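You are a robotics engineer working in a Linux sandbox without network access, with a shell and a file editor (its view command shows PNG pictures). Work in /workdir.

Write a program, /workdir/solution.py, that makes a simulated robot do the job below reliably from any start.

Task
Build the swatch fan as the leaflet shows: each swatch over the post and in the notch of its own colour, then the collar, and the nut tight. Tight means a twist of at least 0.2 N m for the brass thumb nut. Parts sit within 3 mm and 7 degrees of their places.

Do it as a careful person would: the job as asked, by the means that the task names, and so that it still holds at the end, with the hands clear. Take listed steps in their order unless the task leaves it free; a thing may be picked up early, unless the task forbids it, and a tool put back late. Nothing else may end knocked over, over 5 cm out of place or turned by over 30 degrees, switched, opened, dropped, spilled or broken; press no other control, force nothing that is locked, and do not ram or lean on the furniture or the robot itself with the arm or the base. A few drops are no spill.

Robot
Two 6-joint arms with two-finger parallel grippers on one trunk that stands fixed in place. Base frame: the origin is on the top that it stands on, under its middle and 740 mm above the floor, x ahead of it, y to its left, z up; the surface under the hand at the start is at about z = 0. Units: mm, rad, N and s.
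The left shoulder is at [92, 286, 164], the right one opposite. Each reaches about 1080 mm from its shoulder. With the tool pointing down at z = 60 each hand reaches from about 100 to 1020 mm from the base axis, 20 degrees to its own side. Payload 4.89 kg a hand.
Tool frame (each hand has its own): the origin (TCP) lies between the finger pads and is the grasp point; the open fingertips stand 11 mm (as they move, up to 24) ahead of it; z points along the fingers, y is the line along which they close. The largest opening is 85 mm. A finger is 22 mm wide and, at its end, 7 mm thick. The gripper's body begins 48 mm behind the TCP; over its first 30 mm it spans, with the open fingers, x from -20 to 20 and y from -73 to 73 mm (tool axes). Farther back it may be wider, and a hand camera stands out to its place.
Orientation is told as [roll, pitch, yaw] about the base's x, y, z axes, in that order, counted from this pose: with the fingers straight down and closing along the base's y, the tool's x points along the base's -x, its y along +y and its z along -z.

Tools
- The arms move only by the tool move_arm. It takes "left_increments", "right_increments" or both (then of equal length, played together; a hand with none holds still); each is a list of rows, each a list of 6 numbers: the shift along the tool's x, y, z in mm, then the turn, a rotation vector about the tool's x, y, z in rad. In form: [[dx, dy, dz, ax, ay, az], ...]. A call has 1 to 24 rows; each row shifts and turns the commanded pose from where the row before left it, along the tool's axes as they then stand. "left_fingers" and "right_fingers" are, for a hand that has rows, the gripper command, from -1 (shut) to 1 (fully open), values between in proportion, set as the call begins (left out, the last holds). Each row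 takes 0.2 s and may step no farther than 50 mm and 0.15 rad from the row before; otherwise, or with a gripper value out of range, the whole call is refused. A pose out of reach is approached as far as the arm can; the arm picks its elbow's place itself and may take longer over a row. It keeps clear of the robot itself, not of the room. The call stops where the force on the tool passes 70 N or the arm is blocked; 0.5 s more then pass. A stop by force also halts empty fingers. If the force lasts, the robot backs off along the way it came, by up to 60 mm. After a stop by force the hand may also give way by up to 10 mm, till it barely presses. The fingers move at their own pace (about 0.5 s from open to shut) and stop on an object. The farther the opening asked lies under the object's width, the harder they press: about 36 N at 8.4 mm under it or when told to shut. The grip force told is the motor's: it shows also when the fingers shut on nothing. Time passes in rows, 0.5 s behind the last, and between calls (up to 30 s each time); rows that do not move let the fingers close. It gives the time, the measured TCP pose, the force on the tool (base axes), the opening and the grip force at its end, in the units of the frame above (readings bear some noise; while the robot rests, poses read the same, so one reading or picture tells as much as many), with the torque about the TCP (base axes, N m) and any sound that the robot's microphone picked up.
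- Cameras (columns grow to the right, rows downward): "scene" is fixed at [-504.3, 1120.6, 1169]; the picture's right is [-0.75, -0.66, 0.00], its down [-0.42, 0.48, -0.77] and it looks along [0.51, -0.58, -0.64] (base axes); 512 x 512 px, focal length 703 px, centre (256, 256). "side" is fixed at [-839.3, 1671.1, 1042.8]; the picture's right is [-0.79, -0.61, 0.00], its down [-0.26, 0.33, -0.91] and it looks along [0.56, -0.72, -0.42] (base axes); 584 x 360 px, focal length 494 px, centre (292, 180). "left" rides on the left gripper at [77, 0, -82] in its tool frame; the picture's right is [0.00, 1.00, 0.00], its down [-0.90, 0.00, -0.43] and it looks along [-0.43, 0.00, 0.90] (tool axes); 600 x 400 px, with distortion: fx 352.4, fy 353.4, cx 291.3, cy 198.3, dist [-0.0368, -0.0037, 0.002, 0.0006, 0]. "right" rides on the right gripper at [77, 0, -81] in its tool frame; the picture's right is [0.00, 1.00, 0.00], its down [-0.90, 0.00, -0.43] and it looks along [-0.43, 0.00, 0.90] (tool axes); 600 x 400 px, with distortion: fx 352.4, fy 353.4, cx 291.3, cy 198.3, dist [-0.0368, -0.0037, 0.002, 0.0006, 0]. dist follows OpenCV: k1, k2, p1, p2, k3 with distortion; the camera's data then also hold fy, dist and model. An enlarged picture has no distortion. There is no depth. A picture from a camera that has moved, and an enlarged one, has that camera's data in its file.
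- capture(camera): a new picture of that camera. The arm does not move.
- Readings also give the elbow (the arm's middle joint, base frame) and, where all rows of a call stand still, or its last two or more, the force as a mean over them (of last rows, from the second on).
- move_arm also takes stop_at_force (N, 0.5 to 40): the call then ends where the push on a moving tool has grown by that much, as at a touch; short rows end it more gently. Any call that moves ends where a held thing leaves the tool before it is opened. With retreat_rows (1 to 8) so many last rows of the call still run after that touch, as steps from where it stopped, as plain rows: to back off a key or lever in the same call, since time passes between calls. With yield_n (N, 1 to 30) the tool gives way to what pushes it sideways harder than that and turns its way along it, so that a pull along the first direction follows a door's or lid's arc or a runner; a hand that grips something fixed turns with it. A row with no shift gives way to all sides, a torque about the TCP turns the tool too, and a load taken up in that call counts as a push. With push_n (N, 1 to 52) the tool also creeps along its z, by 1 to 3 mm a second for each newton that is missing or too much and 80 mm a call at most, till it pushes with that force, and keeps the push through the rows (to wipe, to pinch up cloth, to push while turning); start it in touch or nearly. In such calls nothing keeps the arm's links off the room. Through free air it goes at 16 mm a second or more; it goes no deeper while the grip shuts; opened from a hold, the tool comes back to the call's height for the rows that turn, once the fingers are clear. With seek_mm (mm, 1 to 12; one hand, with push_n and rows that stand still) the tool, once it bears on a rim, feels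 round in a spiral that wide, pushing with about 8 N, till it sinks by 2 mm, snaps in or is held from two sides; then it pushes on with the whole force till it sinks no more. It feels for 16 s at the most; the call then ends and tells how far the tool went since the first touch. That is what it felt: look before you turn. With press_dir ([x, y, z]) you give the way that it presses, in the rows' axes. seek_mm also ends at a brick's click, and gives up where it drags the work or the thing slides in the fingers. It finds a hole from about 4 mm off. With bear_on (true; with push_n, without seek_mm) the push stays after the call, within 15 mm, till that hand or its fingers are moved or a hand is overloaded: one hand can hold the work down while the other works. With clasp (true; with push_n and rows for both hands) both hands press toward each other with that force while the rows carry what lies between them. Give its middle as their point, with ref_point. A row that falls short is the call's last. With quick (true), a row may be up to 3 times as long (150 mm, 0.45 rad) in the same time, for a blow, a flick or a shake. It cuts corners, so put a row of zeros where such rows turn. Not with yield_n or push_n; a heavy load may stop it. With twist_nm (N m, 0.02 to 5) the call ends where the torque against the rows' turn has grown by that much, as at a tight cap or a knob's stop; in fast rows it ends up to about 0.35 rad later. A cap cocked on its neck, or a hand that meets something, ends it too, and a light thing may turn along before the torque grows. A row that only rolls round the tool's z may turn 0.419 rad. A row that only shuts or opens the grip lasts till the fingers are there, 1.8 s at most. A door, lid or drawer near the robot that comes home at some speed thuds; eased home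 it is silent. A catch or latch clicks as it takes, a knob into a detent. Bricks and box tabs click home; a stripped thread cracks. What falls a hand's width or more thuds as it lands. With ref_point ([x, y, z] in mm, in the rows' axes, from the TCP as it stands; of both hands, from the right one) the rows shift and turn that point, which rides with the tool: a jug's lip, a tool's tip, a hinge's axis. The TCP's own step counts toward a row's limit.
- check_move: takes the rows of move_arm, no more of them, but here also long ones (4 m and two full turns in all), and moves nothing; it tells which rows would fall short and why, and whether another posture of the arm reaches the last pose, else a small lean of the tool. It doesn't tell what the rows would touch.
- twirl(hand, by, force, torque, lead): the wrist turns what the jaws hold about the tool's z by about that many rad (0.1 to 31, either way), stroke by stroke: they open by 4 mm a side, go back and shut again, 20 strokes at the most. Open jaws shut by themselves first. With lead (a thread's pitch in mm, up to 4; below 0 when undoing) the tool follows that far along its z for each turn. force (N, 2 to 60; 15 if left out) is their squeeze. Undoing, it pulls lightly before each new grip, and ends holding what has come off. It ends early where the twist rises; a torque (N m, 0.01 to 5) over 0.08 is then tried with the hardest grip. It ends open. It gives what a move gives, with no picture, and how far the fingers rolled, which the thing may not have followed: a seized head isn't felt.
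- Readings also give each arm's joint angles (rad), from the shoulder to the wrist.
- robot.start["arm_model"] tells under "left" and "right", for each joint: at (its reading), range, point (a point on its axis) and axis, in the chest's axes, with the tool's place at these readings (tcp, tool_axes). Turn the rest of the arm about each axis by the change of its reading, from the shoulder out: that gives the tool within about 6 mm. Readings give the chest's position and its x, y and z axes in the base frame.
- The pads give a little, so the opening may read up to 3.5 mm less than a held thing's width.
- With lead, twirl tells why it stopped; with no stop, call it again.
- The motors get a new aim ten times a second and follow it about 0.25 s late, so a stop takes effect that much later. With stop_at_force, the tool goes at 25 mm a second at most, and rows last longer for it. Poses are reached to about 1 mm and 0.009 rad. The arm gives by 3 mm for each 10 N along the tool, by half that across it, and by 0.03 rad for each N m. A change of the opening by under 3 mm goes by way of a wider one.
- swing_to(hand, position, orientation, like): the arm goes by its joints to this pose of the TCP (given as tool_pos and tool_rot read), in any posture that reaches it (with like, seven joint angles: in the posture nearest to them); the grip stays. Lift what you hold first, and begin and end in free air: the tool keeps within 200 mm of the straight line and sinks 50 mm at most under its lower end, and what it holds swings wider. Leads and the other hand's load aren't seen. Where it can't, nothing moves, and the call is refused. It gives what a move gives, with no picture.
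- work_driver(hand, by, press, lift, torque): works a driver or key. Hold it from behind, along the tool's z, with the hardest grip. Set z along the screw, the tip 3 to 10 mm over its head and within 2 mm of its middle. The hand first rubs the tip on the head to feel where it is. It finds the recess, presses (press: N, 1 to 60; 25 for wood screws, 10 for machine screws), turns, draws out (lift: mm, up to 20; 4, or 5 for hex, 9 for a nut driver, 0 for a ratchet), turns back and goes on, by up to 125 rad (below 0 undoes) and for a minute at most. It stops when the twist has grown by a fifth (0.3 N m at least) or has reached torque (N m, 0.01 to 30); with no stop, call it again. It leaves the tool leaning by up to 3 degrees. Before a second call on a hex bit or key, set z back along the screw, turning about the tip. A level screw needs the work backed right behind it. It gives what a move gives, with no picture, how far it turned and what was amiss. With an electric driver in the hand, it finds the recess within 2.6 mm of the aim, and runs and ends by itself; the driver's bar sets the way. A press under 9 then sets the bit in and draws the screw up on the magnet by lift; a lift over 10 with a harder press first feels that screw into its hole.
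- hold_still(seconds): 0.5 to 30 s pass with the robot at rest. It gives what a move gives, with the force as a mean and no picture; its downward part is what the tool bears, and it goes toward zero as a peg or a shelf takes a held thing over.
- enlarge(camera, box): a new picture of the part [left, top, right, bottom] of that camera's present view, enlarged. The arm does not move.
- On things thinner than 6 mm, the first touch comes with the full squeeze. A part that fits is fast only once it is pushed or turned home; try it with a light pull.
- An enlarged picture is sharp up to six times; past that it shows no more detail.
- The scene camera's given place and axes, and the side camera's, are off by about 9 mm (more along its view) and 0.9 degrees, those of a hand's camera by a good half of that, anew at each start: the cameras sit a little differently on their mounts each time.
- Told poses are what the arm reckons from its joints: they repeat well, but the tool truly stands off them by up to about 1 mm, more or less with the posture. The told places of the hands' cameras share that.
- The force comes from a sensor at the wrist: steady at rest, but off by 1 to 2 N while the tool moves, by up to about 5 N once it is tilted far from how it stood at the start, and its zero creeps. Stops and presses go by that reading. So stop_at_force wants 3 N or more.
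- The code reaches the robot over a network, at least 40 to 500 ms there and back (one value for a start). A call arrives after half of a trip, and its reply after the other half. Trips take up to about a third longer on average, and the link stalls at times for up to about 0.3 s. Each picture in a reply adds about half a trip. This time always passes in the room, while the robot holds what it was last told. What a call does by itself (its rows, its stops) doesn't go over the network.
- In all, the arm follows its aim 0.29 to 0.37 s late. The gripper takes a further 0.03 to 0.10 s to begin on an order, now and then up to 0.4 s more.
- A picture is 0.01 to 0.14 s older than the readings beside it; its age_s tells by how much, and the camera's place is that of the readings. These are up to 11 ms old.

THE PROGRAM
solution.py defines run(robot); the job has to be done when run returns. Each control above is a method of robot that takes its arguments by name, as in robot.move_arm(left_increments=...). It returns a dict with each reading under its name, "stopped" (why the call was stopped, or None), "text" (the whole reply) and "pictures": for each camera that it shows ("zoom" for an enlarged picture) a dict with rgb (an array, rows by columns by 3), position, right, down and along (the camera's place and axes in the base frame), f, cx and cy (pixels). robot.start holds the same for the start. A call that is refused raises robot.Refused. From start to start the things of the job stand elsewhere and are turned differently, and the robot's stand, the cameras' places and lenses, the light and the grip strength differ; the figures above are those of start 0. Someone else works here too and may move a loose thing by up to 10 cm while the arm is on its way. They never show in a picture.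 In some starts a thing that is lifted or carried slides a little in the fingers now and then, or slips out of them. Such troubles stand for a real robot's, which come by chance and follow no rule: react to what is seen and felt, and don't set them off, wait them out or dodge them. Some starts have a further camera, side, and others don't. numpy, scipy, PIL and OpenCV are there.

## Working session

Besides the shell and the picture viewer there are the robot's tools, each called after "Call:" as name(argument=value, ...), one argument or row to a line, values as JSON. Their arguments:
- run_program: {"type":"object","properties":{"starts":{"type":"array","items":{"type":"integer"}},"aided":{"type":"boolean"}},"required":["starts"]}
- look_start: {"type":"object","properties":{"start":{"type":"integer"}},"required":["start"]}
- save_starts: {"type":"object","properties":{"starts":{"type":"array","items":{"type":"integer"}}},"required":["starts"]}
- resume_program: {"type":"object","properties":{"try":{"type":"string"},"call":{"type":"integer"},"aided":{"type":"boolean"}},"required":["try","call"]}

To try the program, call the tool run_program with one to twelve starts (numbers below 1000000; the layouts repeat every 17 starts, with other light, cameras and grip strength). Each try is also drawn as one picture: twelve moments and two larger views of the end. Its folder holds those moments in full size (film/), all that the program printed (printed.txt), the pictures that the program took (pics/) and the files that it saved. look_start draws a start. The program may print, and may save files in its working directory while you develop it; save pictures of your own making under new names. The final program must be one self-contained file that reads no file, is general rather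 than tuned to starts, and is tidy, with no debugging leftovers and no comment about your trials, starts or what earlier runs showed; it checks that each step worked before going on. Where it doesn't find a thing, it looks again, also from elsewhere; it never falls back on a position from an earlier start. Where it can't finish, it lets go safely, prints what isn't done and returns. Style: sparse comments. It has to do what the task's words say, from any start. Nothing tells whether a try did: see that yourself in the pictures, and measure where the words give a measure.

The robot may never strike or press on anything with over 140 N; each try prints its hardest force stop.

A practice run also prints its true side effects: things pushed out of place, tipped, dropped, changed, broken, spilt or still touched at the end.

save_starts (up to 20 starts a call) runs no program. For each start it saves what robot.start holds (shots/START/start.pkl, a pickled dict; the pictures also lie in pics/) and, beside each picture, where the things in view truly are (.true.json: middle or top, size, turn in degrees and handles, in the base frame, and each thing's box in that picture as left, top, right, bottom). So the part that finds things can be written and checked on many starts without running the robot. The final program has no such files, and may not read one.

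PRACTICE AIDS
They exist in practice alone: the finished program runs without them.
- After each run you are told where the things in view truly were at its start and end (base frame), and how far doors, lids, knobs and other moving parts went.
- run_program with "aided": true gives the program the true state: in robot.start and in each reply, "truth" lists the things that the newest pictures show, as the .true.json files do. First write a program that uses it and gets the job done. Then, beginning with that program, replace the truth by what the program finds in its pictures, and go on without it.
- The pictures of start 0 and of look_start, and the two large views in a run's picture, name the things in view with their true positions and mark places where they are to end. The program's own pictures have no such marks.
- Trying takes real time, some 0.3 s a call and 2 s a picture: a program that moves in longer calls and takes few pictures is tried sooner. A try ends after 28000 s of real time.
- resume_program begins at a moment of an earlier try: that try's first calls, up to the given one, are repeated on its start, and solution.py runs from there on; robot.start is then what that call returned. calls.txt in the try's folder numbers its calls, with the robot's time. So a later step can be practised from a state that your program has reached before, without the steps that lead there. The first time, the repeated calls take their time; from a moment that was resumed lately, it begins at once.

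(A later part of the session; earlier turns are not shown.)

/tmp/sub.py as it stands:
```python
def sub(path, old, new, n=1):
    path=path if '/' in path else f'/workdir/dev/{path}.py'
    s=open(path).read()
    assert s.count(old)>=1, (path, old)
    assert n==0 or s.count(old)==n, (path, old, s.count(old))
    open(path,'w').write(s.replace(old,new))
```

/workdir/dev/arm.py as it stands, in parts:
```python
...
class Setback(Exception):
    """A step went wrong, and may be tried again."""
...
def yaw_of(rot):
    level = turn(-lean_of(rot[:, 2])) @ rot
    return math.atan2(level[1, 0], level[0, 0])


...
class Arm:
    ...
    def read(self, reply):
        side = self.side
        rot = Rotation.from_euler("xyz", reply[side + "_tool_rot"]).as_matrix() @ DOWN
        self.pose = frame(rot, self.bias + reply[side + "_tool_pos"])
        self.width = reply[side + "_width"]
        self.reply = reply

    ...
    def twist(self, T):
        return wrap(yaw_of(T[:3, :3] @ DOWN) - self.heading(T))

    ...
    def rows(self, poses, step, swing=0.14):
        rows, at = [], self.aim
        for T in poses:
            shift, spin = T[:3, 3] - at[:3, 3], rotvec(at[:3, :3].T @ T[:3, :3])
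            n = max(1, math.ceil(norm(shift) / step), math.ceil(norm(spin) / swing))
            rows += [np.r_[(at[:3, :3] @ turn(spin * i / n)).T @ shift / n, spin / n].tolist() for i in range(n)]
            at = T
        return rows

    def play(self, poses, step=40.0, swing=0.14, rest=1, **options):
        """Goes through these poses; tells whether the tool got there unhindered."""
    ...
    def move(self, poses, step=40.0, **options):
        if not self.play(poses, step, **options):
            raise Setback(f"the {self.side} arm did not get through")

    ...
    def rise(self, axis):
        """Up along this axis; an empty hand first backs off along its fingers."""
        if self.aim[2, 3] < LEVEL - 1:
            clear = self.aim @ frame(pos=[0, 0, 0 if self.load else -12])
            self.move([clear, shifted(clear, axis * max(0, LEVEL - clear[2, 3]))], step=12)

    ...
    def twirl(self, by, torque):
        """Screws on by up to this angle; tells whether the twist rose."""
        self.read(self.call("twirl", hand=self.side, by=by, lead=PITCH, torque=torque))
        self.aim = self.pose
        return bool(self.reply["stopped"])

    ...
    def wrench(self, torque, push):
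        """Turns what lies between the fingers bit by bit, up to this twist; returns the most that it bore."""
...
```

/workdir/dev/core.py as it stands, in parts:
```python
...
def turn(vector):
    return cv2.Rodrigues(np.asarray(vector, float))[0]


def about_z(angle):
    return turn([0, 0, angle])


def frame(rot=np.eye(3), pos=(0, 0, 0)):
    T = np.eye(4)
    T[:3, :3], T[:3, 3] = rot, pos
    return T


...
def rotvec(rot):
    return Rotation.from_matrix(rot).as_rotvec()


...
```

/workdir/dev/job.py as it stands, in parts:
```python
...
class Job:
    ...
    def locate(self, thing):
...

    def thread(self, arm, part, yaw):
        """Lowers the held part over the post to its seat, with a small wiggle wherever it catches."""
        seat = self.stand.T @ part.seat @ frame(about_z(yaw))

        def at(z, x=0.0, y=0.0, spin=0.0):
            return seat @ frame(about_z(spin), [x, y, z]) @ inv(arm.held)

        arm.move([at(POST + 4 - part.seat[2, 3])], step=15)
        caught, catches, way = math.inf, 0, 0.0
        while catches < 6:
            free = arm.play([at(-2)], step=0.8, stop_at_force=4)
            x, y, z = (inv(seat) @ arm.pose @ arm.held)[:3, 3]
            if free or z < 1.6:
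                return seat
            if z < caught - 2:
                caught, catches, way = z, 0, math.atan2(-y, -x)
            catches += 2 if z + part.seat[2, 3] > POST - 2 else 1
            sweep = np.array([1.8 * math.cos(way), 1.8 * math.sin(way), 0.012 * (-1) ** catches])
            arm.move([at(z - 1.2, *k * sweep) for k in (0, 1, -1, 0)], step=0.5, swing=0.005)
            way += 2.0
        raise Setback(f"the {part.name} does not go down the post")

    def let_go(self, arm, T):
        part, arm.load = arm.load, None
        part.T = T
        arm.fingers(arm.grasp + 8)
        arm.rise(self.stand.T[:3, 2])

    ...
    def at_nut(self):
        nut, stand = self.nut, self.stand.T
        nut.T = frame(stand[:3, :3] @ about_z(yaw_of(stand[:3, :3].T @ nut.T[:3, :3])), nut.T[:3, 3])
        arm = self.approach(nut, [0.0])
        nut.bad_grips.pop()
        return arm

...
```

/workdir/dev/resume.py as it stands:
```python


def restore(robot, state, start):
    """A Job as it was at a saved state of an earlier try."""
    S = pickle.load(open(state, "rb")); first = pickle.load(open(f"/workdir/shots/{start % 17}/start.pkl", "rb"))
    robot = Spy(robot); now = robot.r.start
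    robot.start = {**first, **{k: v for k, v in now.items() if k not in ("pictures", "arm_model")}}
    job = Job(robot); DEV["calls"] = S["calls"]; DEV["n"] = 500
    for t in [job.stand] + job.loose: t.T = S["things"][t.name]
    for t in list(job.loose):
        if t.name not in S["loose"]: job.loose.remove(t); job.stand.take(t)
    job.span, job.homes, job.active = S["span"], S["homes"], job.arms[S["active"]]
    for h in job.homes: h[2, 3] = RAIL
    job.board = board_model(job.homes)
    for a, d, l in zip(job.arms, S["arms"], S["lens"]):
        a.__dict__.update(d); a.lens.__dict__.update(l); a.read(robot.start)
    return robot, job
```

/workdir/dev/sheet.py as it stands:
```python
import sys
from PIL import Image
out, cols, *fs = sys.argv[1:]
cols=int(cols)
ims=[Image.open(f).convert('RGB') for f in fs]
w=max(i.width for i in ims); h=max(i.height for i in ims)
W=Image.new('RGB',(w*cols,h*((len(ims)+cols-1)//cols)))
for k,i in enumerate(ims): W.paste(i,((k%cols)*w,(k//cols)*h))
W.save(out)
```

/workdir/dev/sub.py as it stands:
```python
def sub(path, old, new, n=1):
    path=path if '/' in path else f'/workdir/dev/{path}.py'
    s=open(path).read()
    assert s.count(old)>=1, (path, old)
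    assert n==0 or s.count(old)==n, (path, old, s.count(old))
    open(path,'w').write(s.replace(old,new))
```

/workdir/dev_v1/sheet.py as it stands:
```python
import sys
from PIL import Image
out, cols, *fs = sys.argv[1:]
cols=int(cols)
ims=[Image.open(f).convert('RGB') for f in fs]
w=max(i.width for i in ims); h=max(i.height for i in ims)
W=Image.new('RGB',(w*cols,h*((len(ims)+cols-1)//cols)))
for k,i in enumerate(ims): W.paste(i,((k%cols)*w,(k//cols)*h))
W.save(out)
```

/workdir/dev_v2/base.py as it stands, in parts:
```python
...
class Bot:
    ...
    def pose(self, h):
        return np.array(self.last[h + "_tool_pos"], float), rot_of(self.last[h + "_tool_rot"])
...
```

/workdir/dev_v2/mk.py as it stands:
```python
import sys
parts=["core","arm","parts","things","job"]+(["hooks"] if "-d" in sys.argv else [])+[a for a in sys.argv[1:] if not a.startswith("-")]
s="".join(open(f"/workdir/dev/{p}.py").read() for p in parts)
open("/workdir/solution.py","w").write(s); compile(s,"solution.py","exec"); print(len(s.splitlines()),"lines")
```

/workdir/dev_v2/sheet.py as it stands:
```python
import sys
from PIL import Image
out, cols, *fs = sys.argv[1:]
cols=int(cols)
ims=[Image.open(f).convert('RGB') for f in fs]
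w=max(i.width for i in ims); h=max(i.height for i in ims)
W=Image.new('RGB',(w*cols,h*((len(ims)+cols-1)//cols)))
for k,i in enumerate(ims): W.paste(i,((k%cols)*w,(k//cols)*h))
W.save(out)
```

Call:
run_program(
  starts=[41],
  aided=true,
)

```text
start 41: the program ran to its end; ended at 155 s after 27 calls; force stops 0; side effects: none; picture: runs/042_start41/film.png
truly, at the start (base frame, mm): swatch stand middle [109.0, 187.0, 37.0], turned -74.0 degrees; red swatch middle [362.0, -60.0, 18.0], turned -90.0 degrees; orange swatch middle [360.0, 380.0, 18.0], turned -90.0 degrees; yellow swatch middle [362.0, -180.0, 18.0], turned -90.0 degrees; green swatch middle [360.0, 440.0, 18.0], turned -90.0 degrees; blue swatch middle [362.0, -120.0, 18.0], turned -90.0 degrees; purple swatch middle [361.0, 320.0, 18.0], turned -90.0 degrees; steel collar middle [281.0, 504.0, 10.0], turned 83.0 degrees; brass thumb nut middle [211.0, -121.0, 13.0], turned -29.0 degrees; grey work board middle [330.0, 130.0, 8.0], turned -90.0 degrees; swatch fan leaflet middle [619.0, 119.0, 133.0], turned -90.0 degrees
truly, at the end (base frame, mm): swatch stand middle [109.0, 187.0, 37.0], turned -74.0 degrees; red swatch middle [362.0, -60.0, 18.0], turned -90.0 degrees; orange swatch middle [360.0, 380.0, 18.0], turned -90.0 degrees; yellow swatch middle [362.0, -180.0, 18.0], turned -90.0 degrees; green swatch middle [360.0, 440.0, 18.0], turned -90.0 degrees; blue swatch middle [362.0, -120.0, 18.0], turned -90.0 degrees; purple swatch middle [361.0, 320.0, 18.0], turned -90.0 degrees; steel collar middle [281.0, 504.0, 10.0], turned 83.0 degrees; brass thumb nut middle [211.0, -121.0, 13.0], turned -29.0 degrees; grey work board middle [330.0, 130.0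, 8.0], turned -90.0 degrees
a [0.04, 0, 0.8, 0, 0, 0] {} want [ 3.84  0.   76.8   0.    0.    0.  ] got [[0.0, -0.2, -18.4], [-0.1, -0.3, -37.7], [0.3, -0.1, -56.9], [0.2, 0.1, -76.5]] [0. 0. 0.] None
b [-0.04, 0, -0.8, 0, 0, 0] {} want [ -3.84   0.   -76.8    0.     0.     0.  ] got [[-0.6, 0.1, 19.1], [-0.8, 0.0, 38.3], [-0.6, 0.0, 57.7], [-0.6, -0.1, 77.3]] [0. 0. 0.] None
c [0.04, 0, 0.8, 0, 0, 0] {'stop_at_force': 6} want [ 3.84  0.   76.8   0.    0.    0.  ] got [[0.1, 0.2, -19.4], [0.3, 0.0, -38.7], [0.1, 0.4, -57.7], [0.3, 0.0, -77.1]] [0. 0. 0.] None
d [-0.04, 0, -0.8, 0, 0, 0] {'stop_at_force': 6} want [ -3.84   0.   -76.8    0.     0.     0.  ] got [[0.2, 0.1, 19.1], [0.0, -0.3, 38.0], [0.2, 0.1, 57.6], [0.1, 0.0, 76.6]] [0. 0. 0.] None
e [0.14, 0, 0.8, 0, 0, 0] {'stop_at_force': 6} want [10.08  0.   57.6   0.    0.    0.  ] got [[-2.7, 0.0, -18.6], [-5.5, 0.1, -38.0], [-7.3, 0.4, -57.1]] [0. 0. 0.] None
f [0, 0.04, -0.8, 0, 0, 0] {'stop_at_force': 6} want [  0.     2.88 -57.6    0.     0.     0.  ] got [[-0.3, -0.1, 19.2], [-0.2, 0.1, 38.1], [-0.5, -0.1, 56.9]] [0. 0. 0.] None
g [0, 0, 0.3, 0, 0, 0.0004] {} want [ 0.     0.    28.8    0.     0.     0.038] got [[-0.1, 0.2, -6.6], [-0.2, 0.3, -13.8], [-0.1, -0.7, -21.2], [0.9, -0.6, -28.4]] [ 0.     0.    -0.035] None
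t: 155.0
left_tool_pos: [406.1, 504.1, 335.4]
left_tool_rot: [0.0, 0.002, 0.0]
left_force: [-0.1, 0.2, 0.1]
left_moment: [-0.02, -0.02, 0.01]
left_width: 85.0
left_gripper_force: 0.1
left_joint angles: [-0.623, -0.389, 0.0, 1.908, 1.518, 1.571, -0.623]
left_elbow: [-67.0, 319.9, 556.9]
right_tool_pos: [214.6, 73.7, 294.8]
right_tool_rot: [0.0, 0.0, -0.035]
right_force: [-0.5, 0.0, 0.2]
right_moment: [-0.02, -0.07, -0.01]
right_width: 85.0
right_gripper_force: 0.0
right_joint angles: [1.005, 0.026, 0.0, 1.677, 1.703, 1.571, 1.04]
right_elbow: [59.9, -406.9, 589.0]
right joints allow a turn about the tool's z of: [1.92, -4.014]
chest position: [0.2, 0.1, 164.0]
chest axes: [[1.0, 0.0, 0.0], [0.0, 1.0, 0.0], [0.0, 0.0, 1.0]]
```

```bash
cd /workdir; python3 - <<'E'
exec(open('dev/sub.py').read())
sub('arm','''        rows, at = [], self.aim
        for T in poses:
            shift, spin = T[:3, 3] - at[:3, 3], rotvec(at[:3, :3].T @ T[:3, :3])
            n = max(1, math.ceil(norm(shift) / step), math.ceil(norm(spin) / swing))
            rows += [np.r_[(at[:3, :3] @ turn(spin * i / n)).T @ shift / n, spin / n].tolist() for i in range(n)]
            at = T
        return rows
''','''        """The arm takes shifts only to a tenth of a millimetre, so each row makes up for the rounding before it."""
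        rows, at = [], self.aim
        for a, b in zip([self.aim] + poses, poses):
            shift, spin = (b - a)[:3, 3], rotvec(a[:3, :3].T @ b[:3, :3])
            n = max(1, math.ceil(norm(shift) / step), math.ceil(norm(spin) / swing))
            for share in np.arange(1, n + 1) / n:
                on = inv(at) @ frame(a[:3, :3] @ turn(share * spin), a[:3, 3] + share * shift)
                rows.append(np.r_[on[:3, 3].round(1), rotvec(on[:3, :3]).round(4)].tolist())
                at = at @ frame(turn(rows[-1][3:]), rows[-1][:3])
        return rows
''')
E
grep  "orange" runs/041_start41/log.txt | cut -c1-160; python3 dev/sheet.py /tmp/s.jpg 1 runs/041_start41/dbg_511* runs/041_start41/dbg_517* runs/041_start41/dbg_520*  runs/041_start41/dbg_526*
```

```text
[88 202s] ===== orange swatch
[91 211s] #508 match orange swatch x1 q=0.91 [300.45 380.24  14.3 ] [0.03 0.01 0.21] err [ 1.45  0.47 -0.71]  cpu 0.2
[94 218s] #509 match orange swatch x2 q=0.94 [299.64 380.31  13.43] [0.18 0.57 0.19] err [ 0.67  0.51 -2.18]  cpu 0.2
[109 233s] plan orange swatch right [30.   0.  22.9] [  0.   0. 180.] twist 2.06 cpu 0.2
[113 245s] #510 approach orange swatch q=0.94 moved [-0.53 -0.58  1.43] [-0.02 -0.04 -0.12]
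[121 260s] #511 sight orange swatch q=0.61 moved [-1.44  1.29 -0.21] [-0.29  0.24  0.04]
[121 260s] #512 sight orange swatch q=0.61 moved [-1.44  1.29 -0.21] [-0.29  0.24  0.04]
[121 260s] #513 sight orange swatch q=0.60 moved [-1.44  1.27  3.  ] [-0.34  5.77  0.07]
[121 260s] #514 sight orange swatch q=0.61 moved [-1.01  1.29 -3.3 ] [-0.33 -5.34  0.01]
[121 260s] #515 sight orange swatch q=0.31 moved [-4.15  1.48  5.21] [0.42 2.09 0.14]
[121 260s] #516 sight orange swatch q=0.24 moved [-0.56  1.68 -0.92] [-0.31 -1.52 -0.38]
Trying again: the orange swatch does not go down the post.
[141 315s] #520 sight orange swatch q=0.64 moved [0.28 0.01 1.58] [ 0.42  4.21 -0.02]
[141 315s] #521 sight orange swatch q=0.64 moved [0.28 0.01 1.58] [ 0.42  4.21 -0.02]
[141 315s] #522 sight orange swatch q=0.37 moved [-1.95  0.06  3.04] [-0.37  3.16  0.03]
[141 315s] #523 sight orange swatch q=0.64 moved [ 0.54  0.04 -1.52] [ 0.39 -1.34 -0.04]
[141 315s] #524 sight orange swatch q=0.32 moved [-2.62  0.08  3.59] [-0.24  1.54  0.14]
[141 315s] #525 sight orange swatch q=0.34 moved [ 2.81  0.39 -2.  ] [ 0.71 -3.73 -0.35]
[154 362s] #527 match orange swatch x1 q=0.75 [ 74.25 179.69  23.06] [-1.69 -2.14 44.78] err [ 0.38  0.71 -1.55]  cpu 0.2
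[158 371s] #528 match orange swatch x2 q=0.76 [ 74.42 179.38  22.72] [-1.85 -1.34 44.6 ] err [ 0.74  0.28 -2.72]  cpu 0.3
[158 371s] sits orange swatch True [-0.79  0.2   0.3 ] [ 0.04  1.02 -0.01]
```

View /tmp/s.jpg

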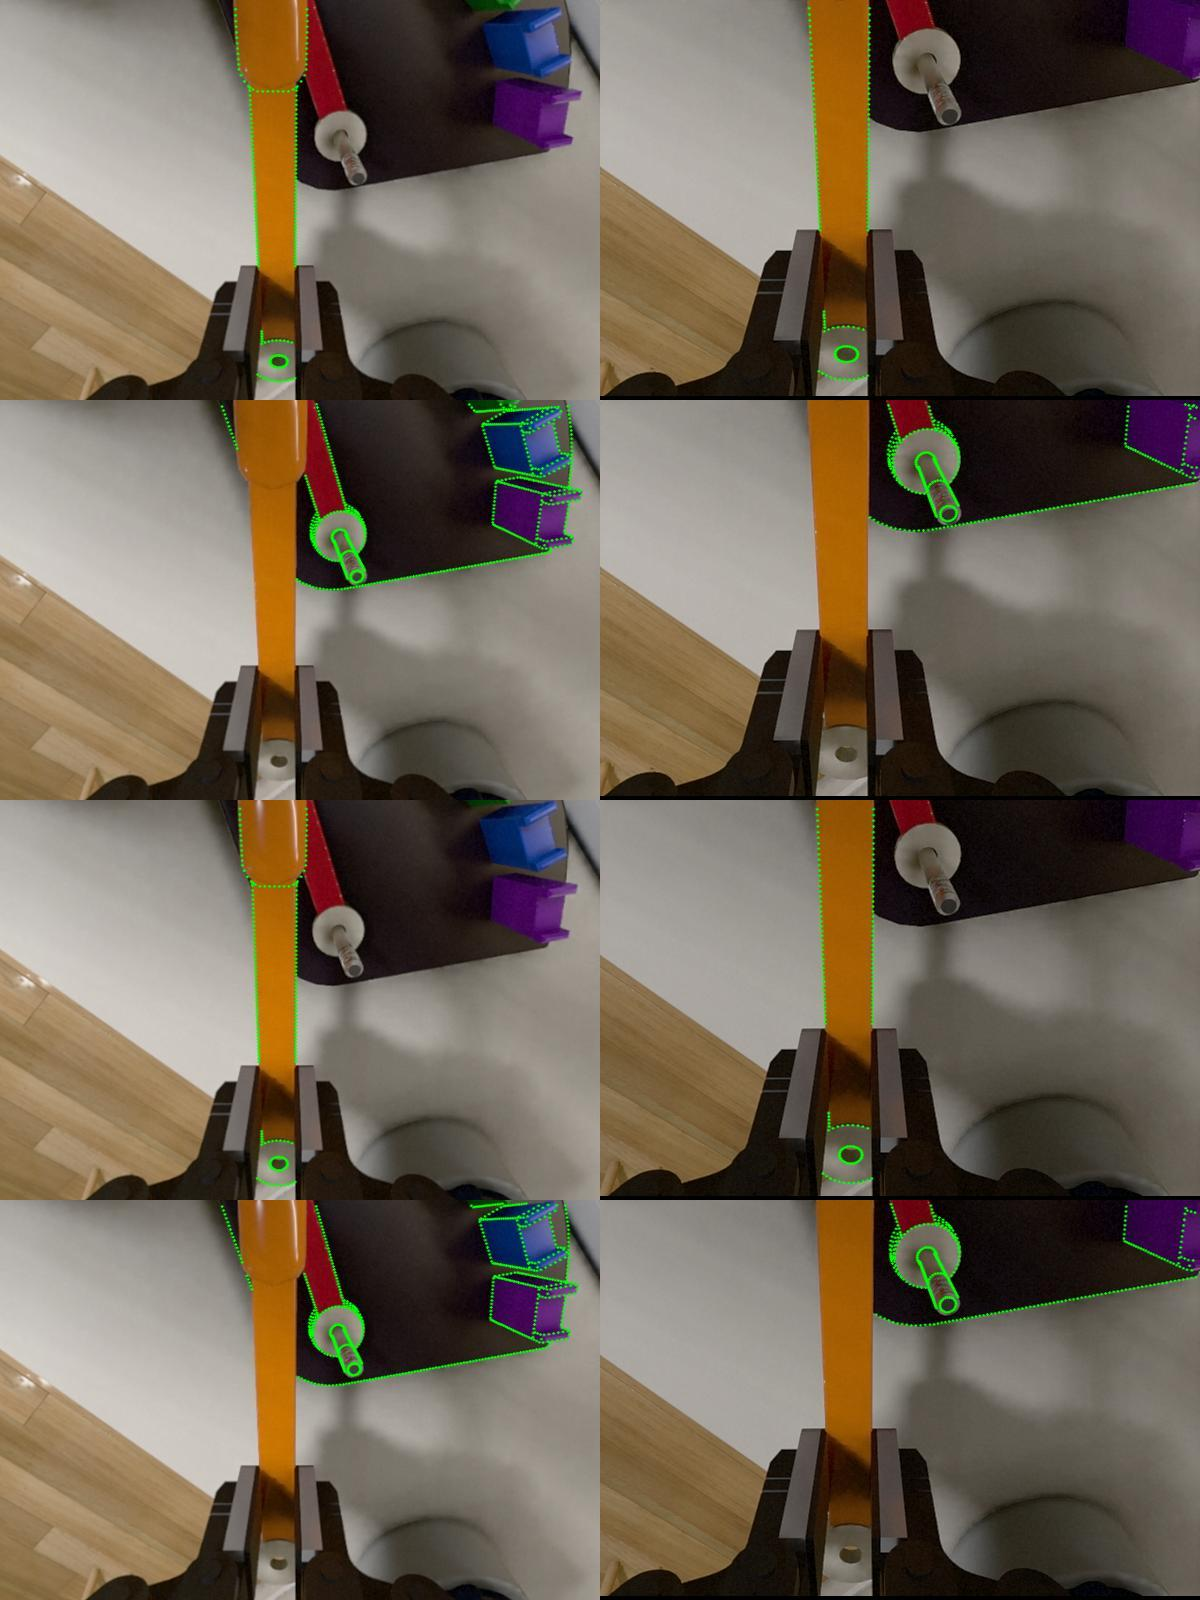

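```bash
cd /workdir; python3 - <<'E'
exec(open('dev/sub.py').read())
s=open('dev/job.py').read()
a=s.index('    def thread(self'); b=s.index('    def let_go(')
new='''    def thread(self, arm, part, yaw):
        """Lowers the held part over the post to its seat; it wiggles where that catches, and feels round on the tip."""
        seat, tip = self.stand.T @ part.seat @ frame(about_z(yaw)), POST - part.seat[2, 3]
        aside, caught, catches, way = np.zeros(2), math.inf, 0, 0.0

        def at(z, x=0.0, y=0.0, spin=0.0):
            return seat @ frame(about_z(spin), [*(aside + [x, y]), z]) @ inv(arm.held)

        arm.move([at(tip + 4)], step=15)
        while catches < 6:
            free = arm.play([at(-2)], step=0.5, stop_at_force=4)
            x, y, z = (inv(seat) @ arm.pose @ arm.held)[:3, 3]
            if free or z < 1.6:
                return seat
            if z < caught - 2.5:
                caught, catches, way = z, 0, math.atan2(aside[1] - y, aside[0] - x)
            if catches and z > tip - 3:
                lifted = at(z + 2)
                aside = 1.5 * np.array([(1, 0), (-1, 0), (0, 1), (0, -1), (0, 0)][catches - 1])
                arm.move([lifted, at(z + 2)], step=1)
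            else:
                sweep = np.array([1.8 * math.cos(way), 1.8 * math.sin(way), 0.012 * (-1) ** catches])
                arm.move([at(z - 1.2, *k * sweep) for k in (0, 1, -1, 0)], step=0.5, swing=0.005)
            catches, way = catches + 1, way + 2.0
        raise Setback(f"the {part.name} does not go down the post")

'''
open('dev/job.py','w').write(s[:a]+new+s[b:])
E
cat >> dev/resume.py <<'E'


def to_log():
    import builtins
    out, real = open("log.txt", "w"), builtins.print
    def quiet(*a, **k):
        real(*a, **k, file=out); out.flush()
        if not str(a[0]).startswith("["): real(f"[{DEV['calls']}]", *a, **k)
    globals()["print"] = quiet
E
cat > dev/x_tight.py <<'E'


def run(robot):
    to_log(); start = 48 if robot.start["t"] < 1330 else 41
    robot, job = restore(robot, f"/workdir/runs/039_start{start}/state_screw.pkl", start)
    for a in job.arms: a.aim = a.pose
    job.active.rise(UP)
    _torque = Arm.torque
    def torque(s):
        t = _torque(s); log(f"   tq {t:.3f} w {s.width} F", s.reply[s.side + "_force"], f"twist {s.twist(s.pose):.3f} z {s.pose[2,3]:.1f}", s.reply["stopped"] or ""); return t
    Arm.torque = torque
    def yaw():
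        job.locate(job.stand); log("STAND", f"{math.degrees(yaw_of(job.stand.T[:3, :3])):.1f}", job.stand.T[:3, 3]); job.locate(job.nut); log(DEV["truth"]["brass thumb nut"])
    yaw()
    for _ in range(2):
        arm = job.at_nut(); rose = arm.twirl(15, 0.12); log(arm.reply["text"][-900:]); arm.rise(UP); yaw()
        if rose: break
    for _ in range(2):
        arm = job.at_nut(); arm.wrench(0.27, 6); arm.rise(UP); yaw()
E
python3 dev/mk.py -d resume x_tight; sed -n 737,741p runs/039_start48/calls.txt;  sed -n 539,543p runs/039_start41/calls.txt
```

```text
1746 lines
737 1232.8 s move_arm
738 1235.0 s move_arm
739 1297.9 s twirl
740 1299.5 s move_arm
741 1299.6 s check_move
539 1304.8 s move_arm
540 1307.3 s move_arm
541 1361.0 s twirl
542 1363.1 s move_arm
543 1363.7 s check_move
```

Call:
resume_program(
  try="039_start48",
  call=739,
  aided=true,
)

```text
start 48: the program ran to its end; ended at 1700 s after 213 calls; force stops 0; side effects: none; picture: runs/043_start48/film.png
truly, at the start (base frame, mm): swatch stand middle [85.0, 205.0, 38.0], turned -113.0 degrees; red swatch middle [301.0, -154.0, 18.0], turned -90.0 degrees; orange swatch middle [304.0, 286.0, 18.0], turned -90.0 degrees; yellow swatch middle [300.0, -274.0, 18.0], turned -90.0 degrees; green swatch middle [305.0, 346.0, 18.0], turned -90.0 degrees; blue swatch middle [301.0, -214.0, 18.0], turned -90.0 degrees; purple swatch middle [304.0, 226.0, 18.0], turned -90.0 degrees; steel collar middle [104.0, -31.0, 4.0], turned -65.0 degrees; brass thumb nut middle [337.0, -47.0, 13.0], turned -54.0 degrees; swatch fan leaflet middle [543.0, 6.0, 133.0], turned -91.0 degrees; grey work board middle [272.0, 37.0, 8.0], turned -90.0 degrees
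truly, at the end (base frame, mm): swatch stand middle [58.0, 218.0, 37.0], turned -122.0 degrees; red swatch middle [85.0, 257.0, 25.0], turned -72.0 degrees; orange swatch middle [88.0, 235.0, 31.0], turned -92.0 degrees; yellow swatch middle [83.0, 215.0, 35.0], turned -112.0 degrees; green swatch middle [72.0, 196.0, 40.0], turned -132.0 degrees; blue swatch middle [55.0, 184.0, 44.0], turned -152.0 degrees; purple swatch middle [35.0, 177.0, 48.0], turned -172.0 degrees; steel collar middle [26.0, 237.0, 53.0], turned 66.0 degrees; brass thumb nut middle [26.0, 237.0, 64.0], turned -55.0 degrees; swatch fan leaflet middle [543.0, 6.0, 133.0], turned -91.0 degrees
```

Call:
resume_program(
  try="039_start41",
  call=541,
  aided=true,
)

```text
start 41: the program crashed; ended at 1272 s after 3 calls; force stops 1, the hardest at 70 N; side effects: none; picture: runs/044_start41/film.png
truly, at the start (base frame, mm): swatch stand middle [109.0, 187.0, 37.0], turned -74.0 degrees; red swatch middle [362.0, -60.0, 18.0], turned -90.0 degrees; orange swatch middle [360.0, 380.0, 18.0], turned -90.0 degrees; yellow swatch middle [362.0, -180.0, 18.0], turned -90.0 degrees; green swatch middle [360.0, 440.0, 18.0], turned -90.0 degrees; blue swatch middle [362.0, -120.0, 18.0], turned -90.0 degrees; purple swatch middle [361.0, 320.0, 18.0], turned -90.0 degrees; steel collar middle [281.0, 504.0, 10.0], turned 83.0 degrees; brass thumb nut middle [211.0, -121.0, 13.0], turned -29.0 degrees; grey work board middle [330.0, 130.0, 8.0], turned -90.0 degrees; swatch fan leaflet middle [619.0, 119.0, 133.0], turned -90.0 degrees
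truly, at the end (base frame, mm): swatch stand middle [39.0, 195.0, 34.0], turned -83.0 degrees; red swatch middle [37.0, 241.0, 21.0], turned -34.0 degrees; orange swatch middle [52.0, 227.0, 26.0], turned -53.0 degrees; yellow swatch middle [362.0, -180.0, 18.0], turned -90.0 degrees; green swatch middle [360.0, 440.0, 18.0], turned -90.0 degrees; blue swatch middle [362.0, -120.0, 18.0], turned -90.0 degrees; purple swatch middle [123.0, 119.0, 9.0], turned -154.0 degrees; steel collar middle [130.0, 176.0, 10.0], turned -95.0 degrees; brass thumb nut middle [50.0, 179.0, 17.0], turned -21.0 degrees; grey work board middle [330.0, 130.0, 8.0], turned -90.0 degrees
Traceback (most recent call last):
  File "solution.py", line 1741, in run
    yaw()
    ~~~^^
  File "solution.py", line 1740, in yaw
    job.locate(job.stand); log("STAND", f"{math.degrees(yaw_of(job.stand.T[:3, :3])):.1f}", job.stand.T[:3, 3]); job.locate(job.nut); log(DEV["truth"]["brass thumb nut"])
    ~~~~~~~~~~^^^^^^^^^^^
  File "solution.py", line 1235, in locate
    views, there = self.inspect(thing, views[0])
                   ~~~~~~~~~~~~^^^^^^^^^^^^^^^^^
  File "solution.py", line 1191, in inspect
    arm, scene, last = self.face(thing, unlike) or self.face(thing), self.scene(thing), thing.T
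                       ~~~~~~~~~^^^^^^^^^^^^^^^
  File "solution.py", line 1183, in face
    self.use(arm)
    ~~~~~~~~^^^^^
  File "solution.py", line 1119, in use
    self.arms[arm is self.arms[0]].park(anew)
    ~~~~~~~~~~~~~~~~~~~~~~~~~~~~~~~~~~~^^^^^^
  File "solution.py", line 674, in park
    if not here and not self.reach_any(berths):
                        ~~~~~~~~~~~~~~^^^^^^^^
  File "solution.py", line 655, in reach_any
    self.travel(T)
    ~~~~~~~~~~~^^^
  File "solution.py", line 649, in travel
    raise Setback(f"the {self.side} arm was held up on its way")
<run_path>.Setback: the right arm was held up on its way
```

```bash
cd /workdir; grep -v "match\|inspect" runs/043_start48/log.txt | cut -c1-150
```

```text
[715 1328s] STAND -29.5 [ 28.23 237.79   0.63]
[723 1343s] {'name': 'brass thumb nut', 'centre': [25.0, 236.0, 65.0], 'size': [26.0, 26.0, 13.0], 'yaw': 56.0, 'tilt': 3, 'foot_top_z': [58.0, 72.0]}
[748 1361s] plan nut right [ 0.   0.  26.6] [ 0.  0. 30.] twist -0.19 cpu 0.4
[752 1372s] #505 approach nut q=0.99 moved [-0.01 -1.5  -0.1 ] [-0.19  0.02 -0.05]
[755 1413s] STOP twirl the twist at the wrist rose to the torque asked for
[755 1413s] twirl right 7.313 5 the twist at the wrist rose to the torque asked for twist -0.44
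[755 1413s] t: 1413.0
left_tool_pos: [78.0, 838.3, 249.7]
left_tool_rot: [0.0, 0.003, 1.85]
left_force: [0.6, -1.0, 0.3]
left_mean force: [0.34, -0.9, 0.29]
left_moment: [0.16, 0.07, 0.0]
left_width: 85.2
left_gripper_force: 0.0
left_joint angles: [-1.854, -0.201, 0.0, 1.998, 1.796, 1.571, -0.003]
left_elbow: [90.0, 341.1, 581.0]
right_tool_pos: [25.2, 237.1, 84.9]
right_tool_rot: [-0.035, -0.033, 0.998]
right_force: [0.3, -0.3, -0.5]
right_mean force: [0.17, -0.29, -0.4]
right_moment: [0.04, 0.04, 0.0]
right_width: 37.2
right_gripper_force: 0.0
right_joint angles: [1.436, 0.518, 0.0, 1.611, 2.145, 1.616, 0.438]
right_elbow: [80.9, -210.1, 532.8]
chest position: [-0.0, -0.0, 163.9]
chest axes: [[1.0, 0.0, 0.0], [0.0, 1.0, 0.0], [0.0, 0.0, 1.0]]
fingers rolled: 7.313
strokes: 5
stopped: the twist at the wrist rose to the torque asked for
[767 1444s] STAND -29.7 [ 28.2  238.21   0.59]
[775 1459s] {'name': 'brass thumb nut', 'centre': [25.0, 236.0, 64.0], 'size': [26.0, 26.0, 13.0], 'yaw': -23.0, 'tilt': 3, 'foot_top_z': [56.0, 71.0]
[793 1477s] plan nut right [ 0.   0.  26.6] [ 0.  0. 30.] twist -0.01 cpu 0.3
[797 1487s] #510 approach nut q=1.00 moved [ 0.09 -1.32  0.05] [0.21 0.   0.13]
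[800 1492s]    tq 0.006 w 37.2 F [0.3, -0.6, -0.4] twist -0.008 z 85.1 
[801 1493s]    tq 0.008 w 37.2 F [0.2, -0.4, -0.3] twist -0.008 z 85.1 
[802 1494s]    tq 0.016 w 37.2 F [0.4, -0.6, -0.5] twist -0.008 z 85.1 
[803 1495s]    tq 0.016 w 37.2 F [0.2, -0.6, -0.4] twist -0.008 z 85.1 
[805 1498s]    tq 0.091 w 25.2 F [-1.1, 1.6, 5.5] twist -0.027 z 85.4 
[806 1500s]    tq 0.070 w 24.8 F [-1.6, 1.0, 5.5] twist -0.051 z 85.4 
[807 1502s]    tq 0.122 w 24.8 F [-1.9, 1.2, 5.8] twist -0.075 z 85.4 
[808 1503s]    tq 0.133 w 24.8 F [-1.8, 0.9, 5.4] twist -0.099 z 85.4 
[809 1505s]    tq 0.120 w 24.8 F [-2.0, 1.4, 5.2] twist -0.122 z 85.4 
[810 1507s]    tq 0.151 w 24.8 F [-2.2, 0.5, 5.6] twist -0.151 z 85.4 
[811 1509s]    tq 0.154 w 24.8 F [-1.9, -0.3, 8.0] twist -0.175 z 85.3 
[812 1510s]    tq 0.129 w 24.8 F [-2.5, 0.9, 5.0] twist -0.200 z 85.4 
[813 1512s]    tq 0.161 w 24.8 F [-1.0, 0.4, 5.3] twist -0.222 z 85.3 
[814 1514s]    tq 0.149 w 24.8 F [-1.2, 0.7, 5.7] twist -0.252 z 85.4 
[815 1516s]    tq 0.181 w 24.8 F [-2.0, 1.0, 5.5] twist -0.271 z 85.3 
[816 1517s]    tq 0.160 w 24.8 F [-1.2, 0.4, 5.1] twist -0.296 z 85.3 
[817 1519s]    tq 0.206 w 24.8 F [-2.3, 1.3, 6.1] twist -0.324 z 85.3 
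[818 1521s]    tq 0.185 w 24.8 F [-2.1, 1.4, 6.2] twist -0.346 z 85.3 
[819 1523s]    tq 0.214 w 24.8 F [-1.8, 1.1, 5.3] twist -0.372 z 85.3 
[820 1524s]    tq 0.220 w 24.8 F [-1.6, 0.6, 5.7] twist -0.393 z 85.3 
[821 1526s]    tq 0.250 w 24.8 F [-1.1, 1.2, 5.5] twist -0.420 z 85.4 
[822 1528s]    tq 0.270 w 24.8 F [-1.8, 0.9, 5.5] twist -0.447 z 85.3 
[823 1530s]    tq 0.323 w 24.8 F [-1.2, 1.2, 5.6] twist -0.475 z 85.3 
[824 1531s]    tq 0.299 w 24.8 F [0.8, 0.6, 6.0] twist -0.497 z 85.4 
[825 1534s] wrench (0.27, 6) 0.286 calls 26
[837 1564s] STAND -31.2 [ 29.03 238.32   0.73]
[845 1578s] {'name': 'brass thumb nut', 'centre': [26.0, 237.0, 64.0], 'size': [26.0, 26.0, 13.0], 'yaw': -52.0, 'tilt': 3, 'foot_top_z': [56.0, 71.0]
[865 1596s] plan nut right [ 0.   0.  26.6] [ 0.  0. 30.] twist 0.01 cpu 0.4
[866 1598s]    not arrived right  
[869 1606s] #515 approach nut q=1.00 moved [-0.05 -1.39  0.51] [ 0.22 -0.02  0.03]
[872 1611s]    tq 0.019 w 36.8 F [0.0, -0.3, -0.3] twist 0.016 z 85.6 
[873 1612s]    tq 0.011 w 36.8 F [0.1, 0.0, -0.1] twist 0.016 z 85.6 
[874 1613s]    tq 0.012 w 36.8 F [0.0, 0.1, -0.1] twist 0.016 z 85.6 
[875 1614s]    tq 0.018 w 36.8 F [0.3, -0.3, -0.1] twist 0.016 z 85.6 
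[877 1617s]    tq 0.222 w 26.0 F [0.6, -2.0, 6.7] twist -0.003 z 85.5 
[878 1619s]    tq 0.152 w 26.0 F [0.2, -1.5, 6.1] twist -0.022 z 85.9 
[879 1621s]    tq 0.202 w 26.0 F [1.1, -2.5, 7.3] twist -0.052 z 85.8 
[880 1622s]    tq 0.183 w 26.0 F [0.3, -1.6, 5.8] twist -0.074 z 85.8 
[881 1624s]    tq 0.156 w 25.6 F [0.4, -2.0, 6.9] twist -0.103 z 85.6 
[882 1626s]    tq 0.157 w 25.6 F [-0.4, 0.2, 5.7] twist -0.125 z 85.6 
[883 1628s]    tq 0.098 w 25.6 F [-0.7, 0.6, 6.1] twist -0.149 z 85.5 
[884 1630s]    tq 0.096 w 25.6 F [-1.1, 0.7, 6.1] twist -0.176 z 85.4 
[885 1631s]    tq 0.087 w 25.2 F [-0.6, 0.3, 6.1] twist -0.206 z 85.2 
[886 1633s]    tq 0.018 w 25.2 F [-1.0, 0.7, 6.3] twist -0.229 z 85.2 
[887 1635s]    tq 0.020 w 25.2 F [-0.7, 1.3, 6.1] twist -0.256 z 85.1 
[888 1636s]    tq -0.030 w 24.8 F [0.0, -1.4, 6.5] twist -0.286 z 85.0 
[889 1638s]    tq -0.031 w 24.8 F [-1.4, 0.7, 6.2] twist -0.304 z 85.0 
[890 1640s]    tq -0.131 w 24.4 F [0.0, -2.5, 7.7] twist -0.335 z 84.9 
[891 1642s]    tq 0.024 w 24.4 F [0.5, -1.1, 5.0] twist -0.359 z 84.8 
[892 1644s]    tq 0.120 w 24.0 F [-0.3, 0.6, 5.8] twist -0.379 z 84.7 
[893 1645s]    tq 0.211 w 24.0 F [-0.2, 1.0, 3.8] twist -0.402 z 84.6 
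[894 1647s]    tq 0.252 w 24.0 F [-0.2, 1.8, 4.9] twist -0.426 z 84.6 
[895 1649s]    tq 0.361 w 24.0 F [-0.4, 0.5, 6.4] twist -0.447 z 84.5 
[896 1651s]    tq 0.323 w 24.4 F [-2.4, 0.5, 6.0] twist -0.470 z 84.5 
[897 1652s] wrench (0.27, 6) 0.297 calls 26
[909 1684s] STAND -31.8 [ 28.88 238.8    0.58]
[917 1700s] {'name': 'brass thumb nut', 'centre': [26.0, 237.0, 64.0], 'size': [26.0, 26.0, 13.0], 'yaw': -55.0, 'tilt': 3, 'foot_top_z': [56.0, 71.0]
```

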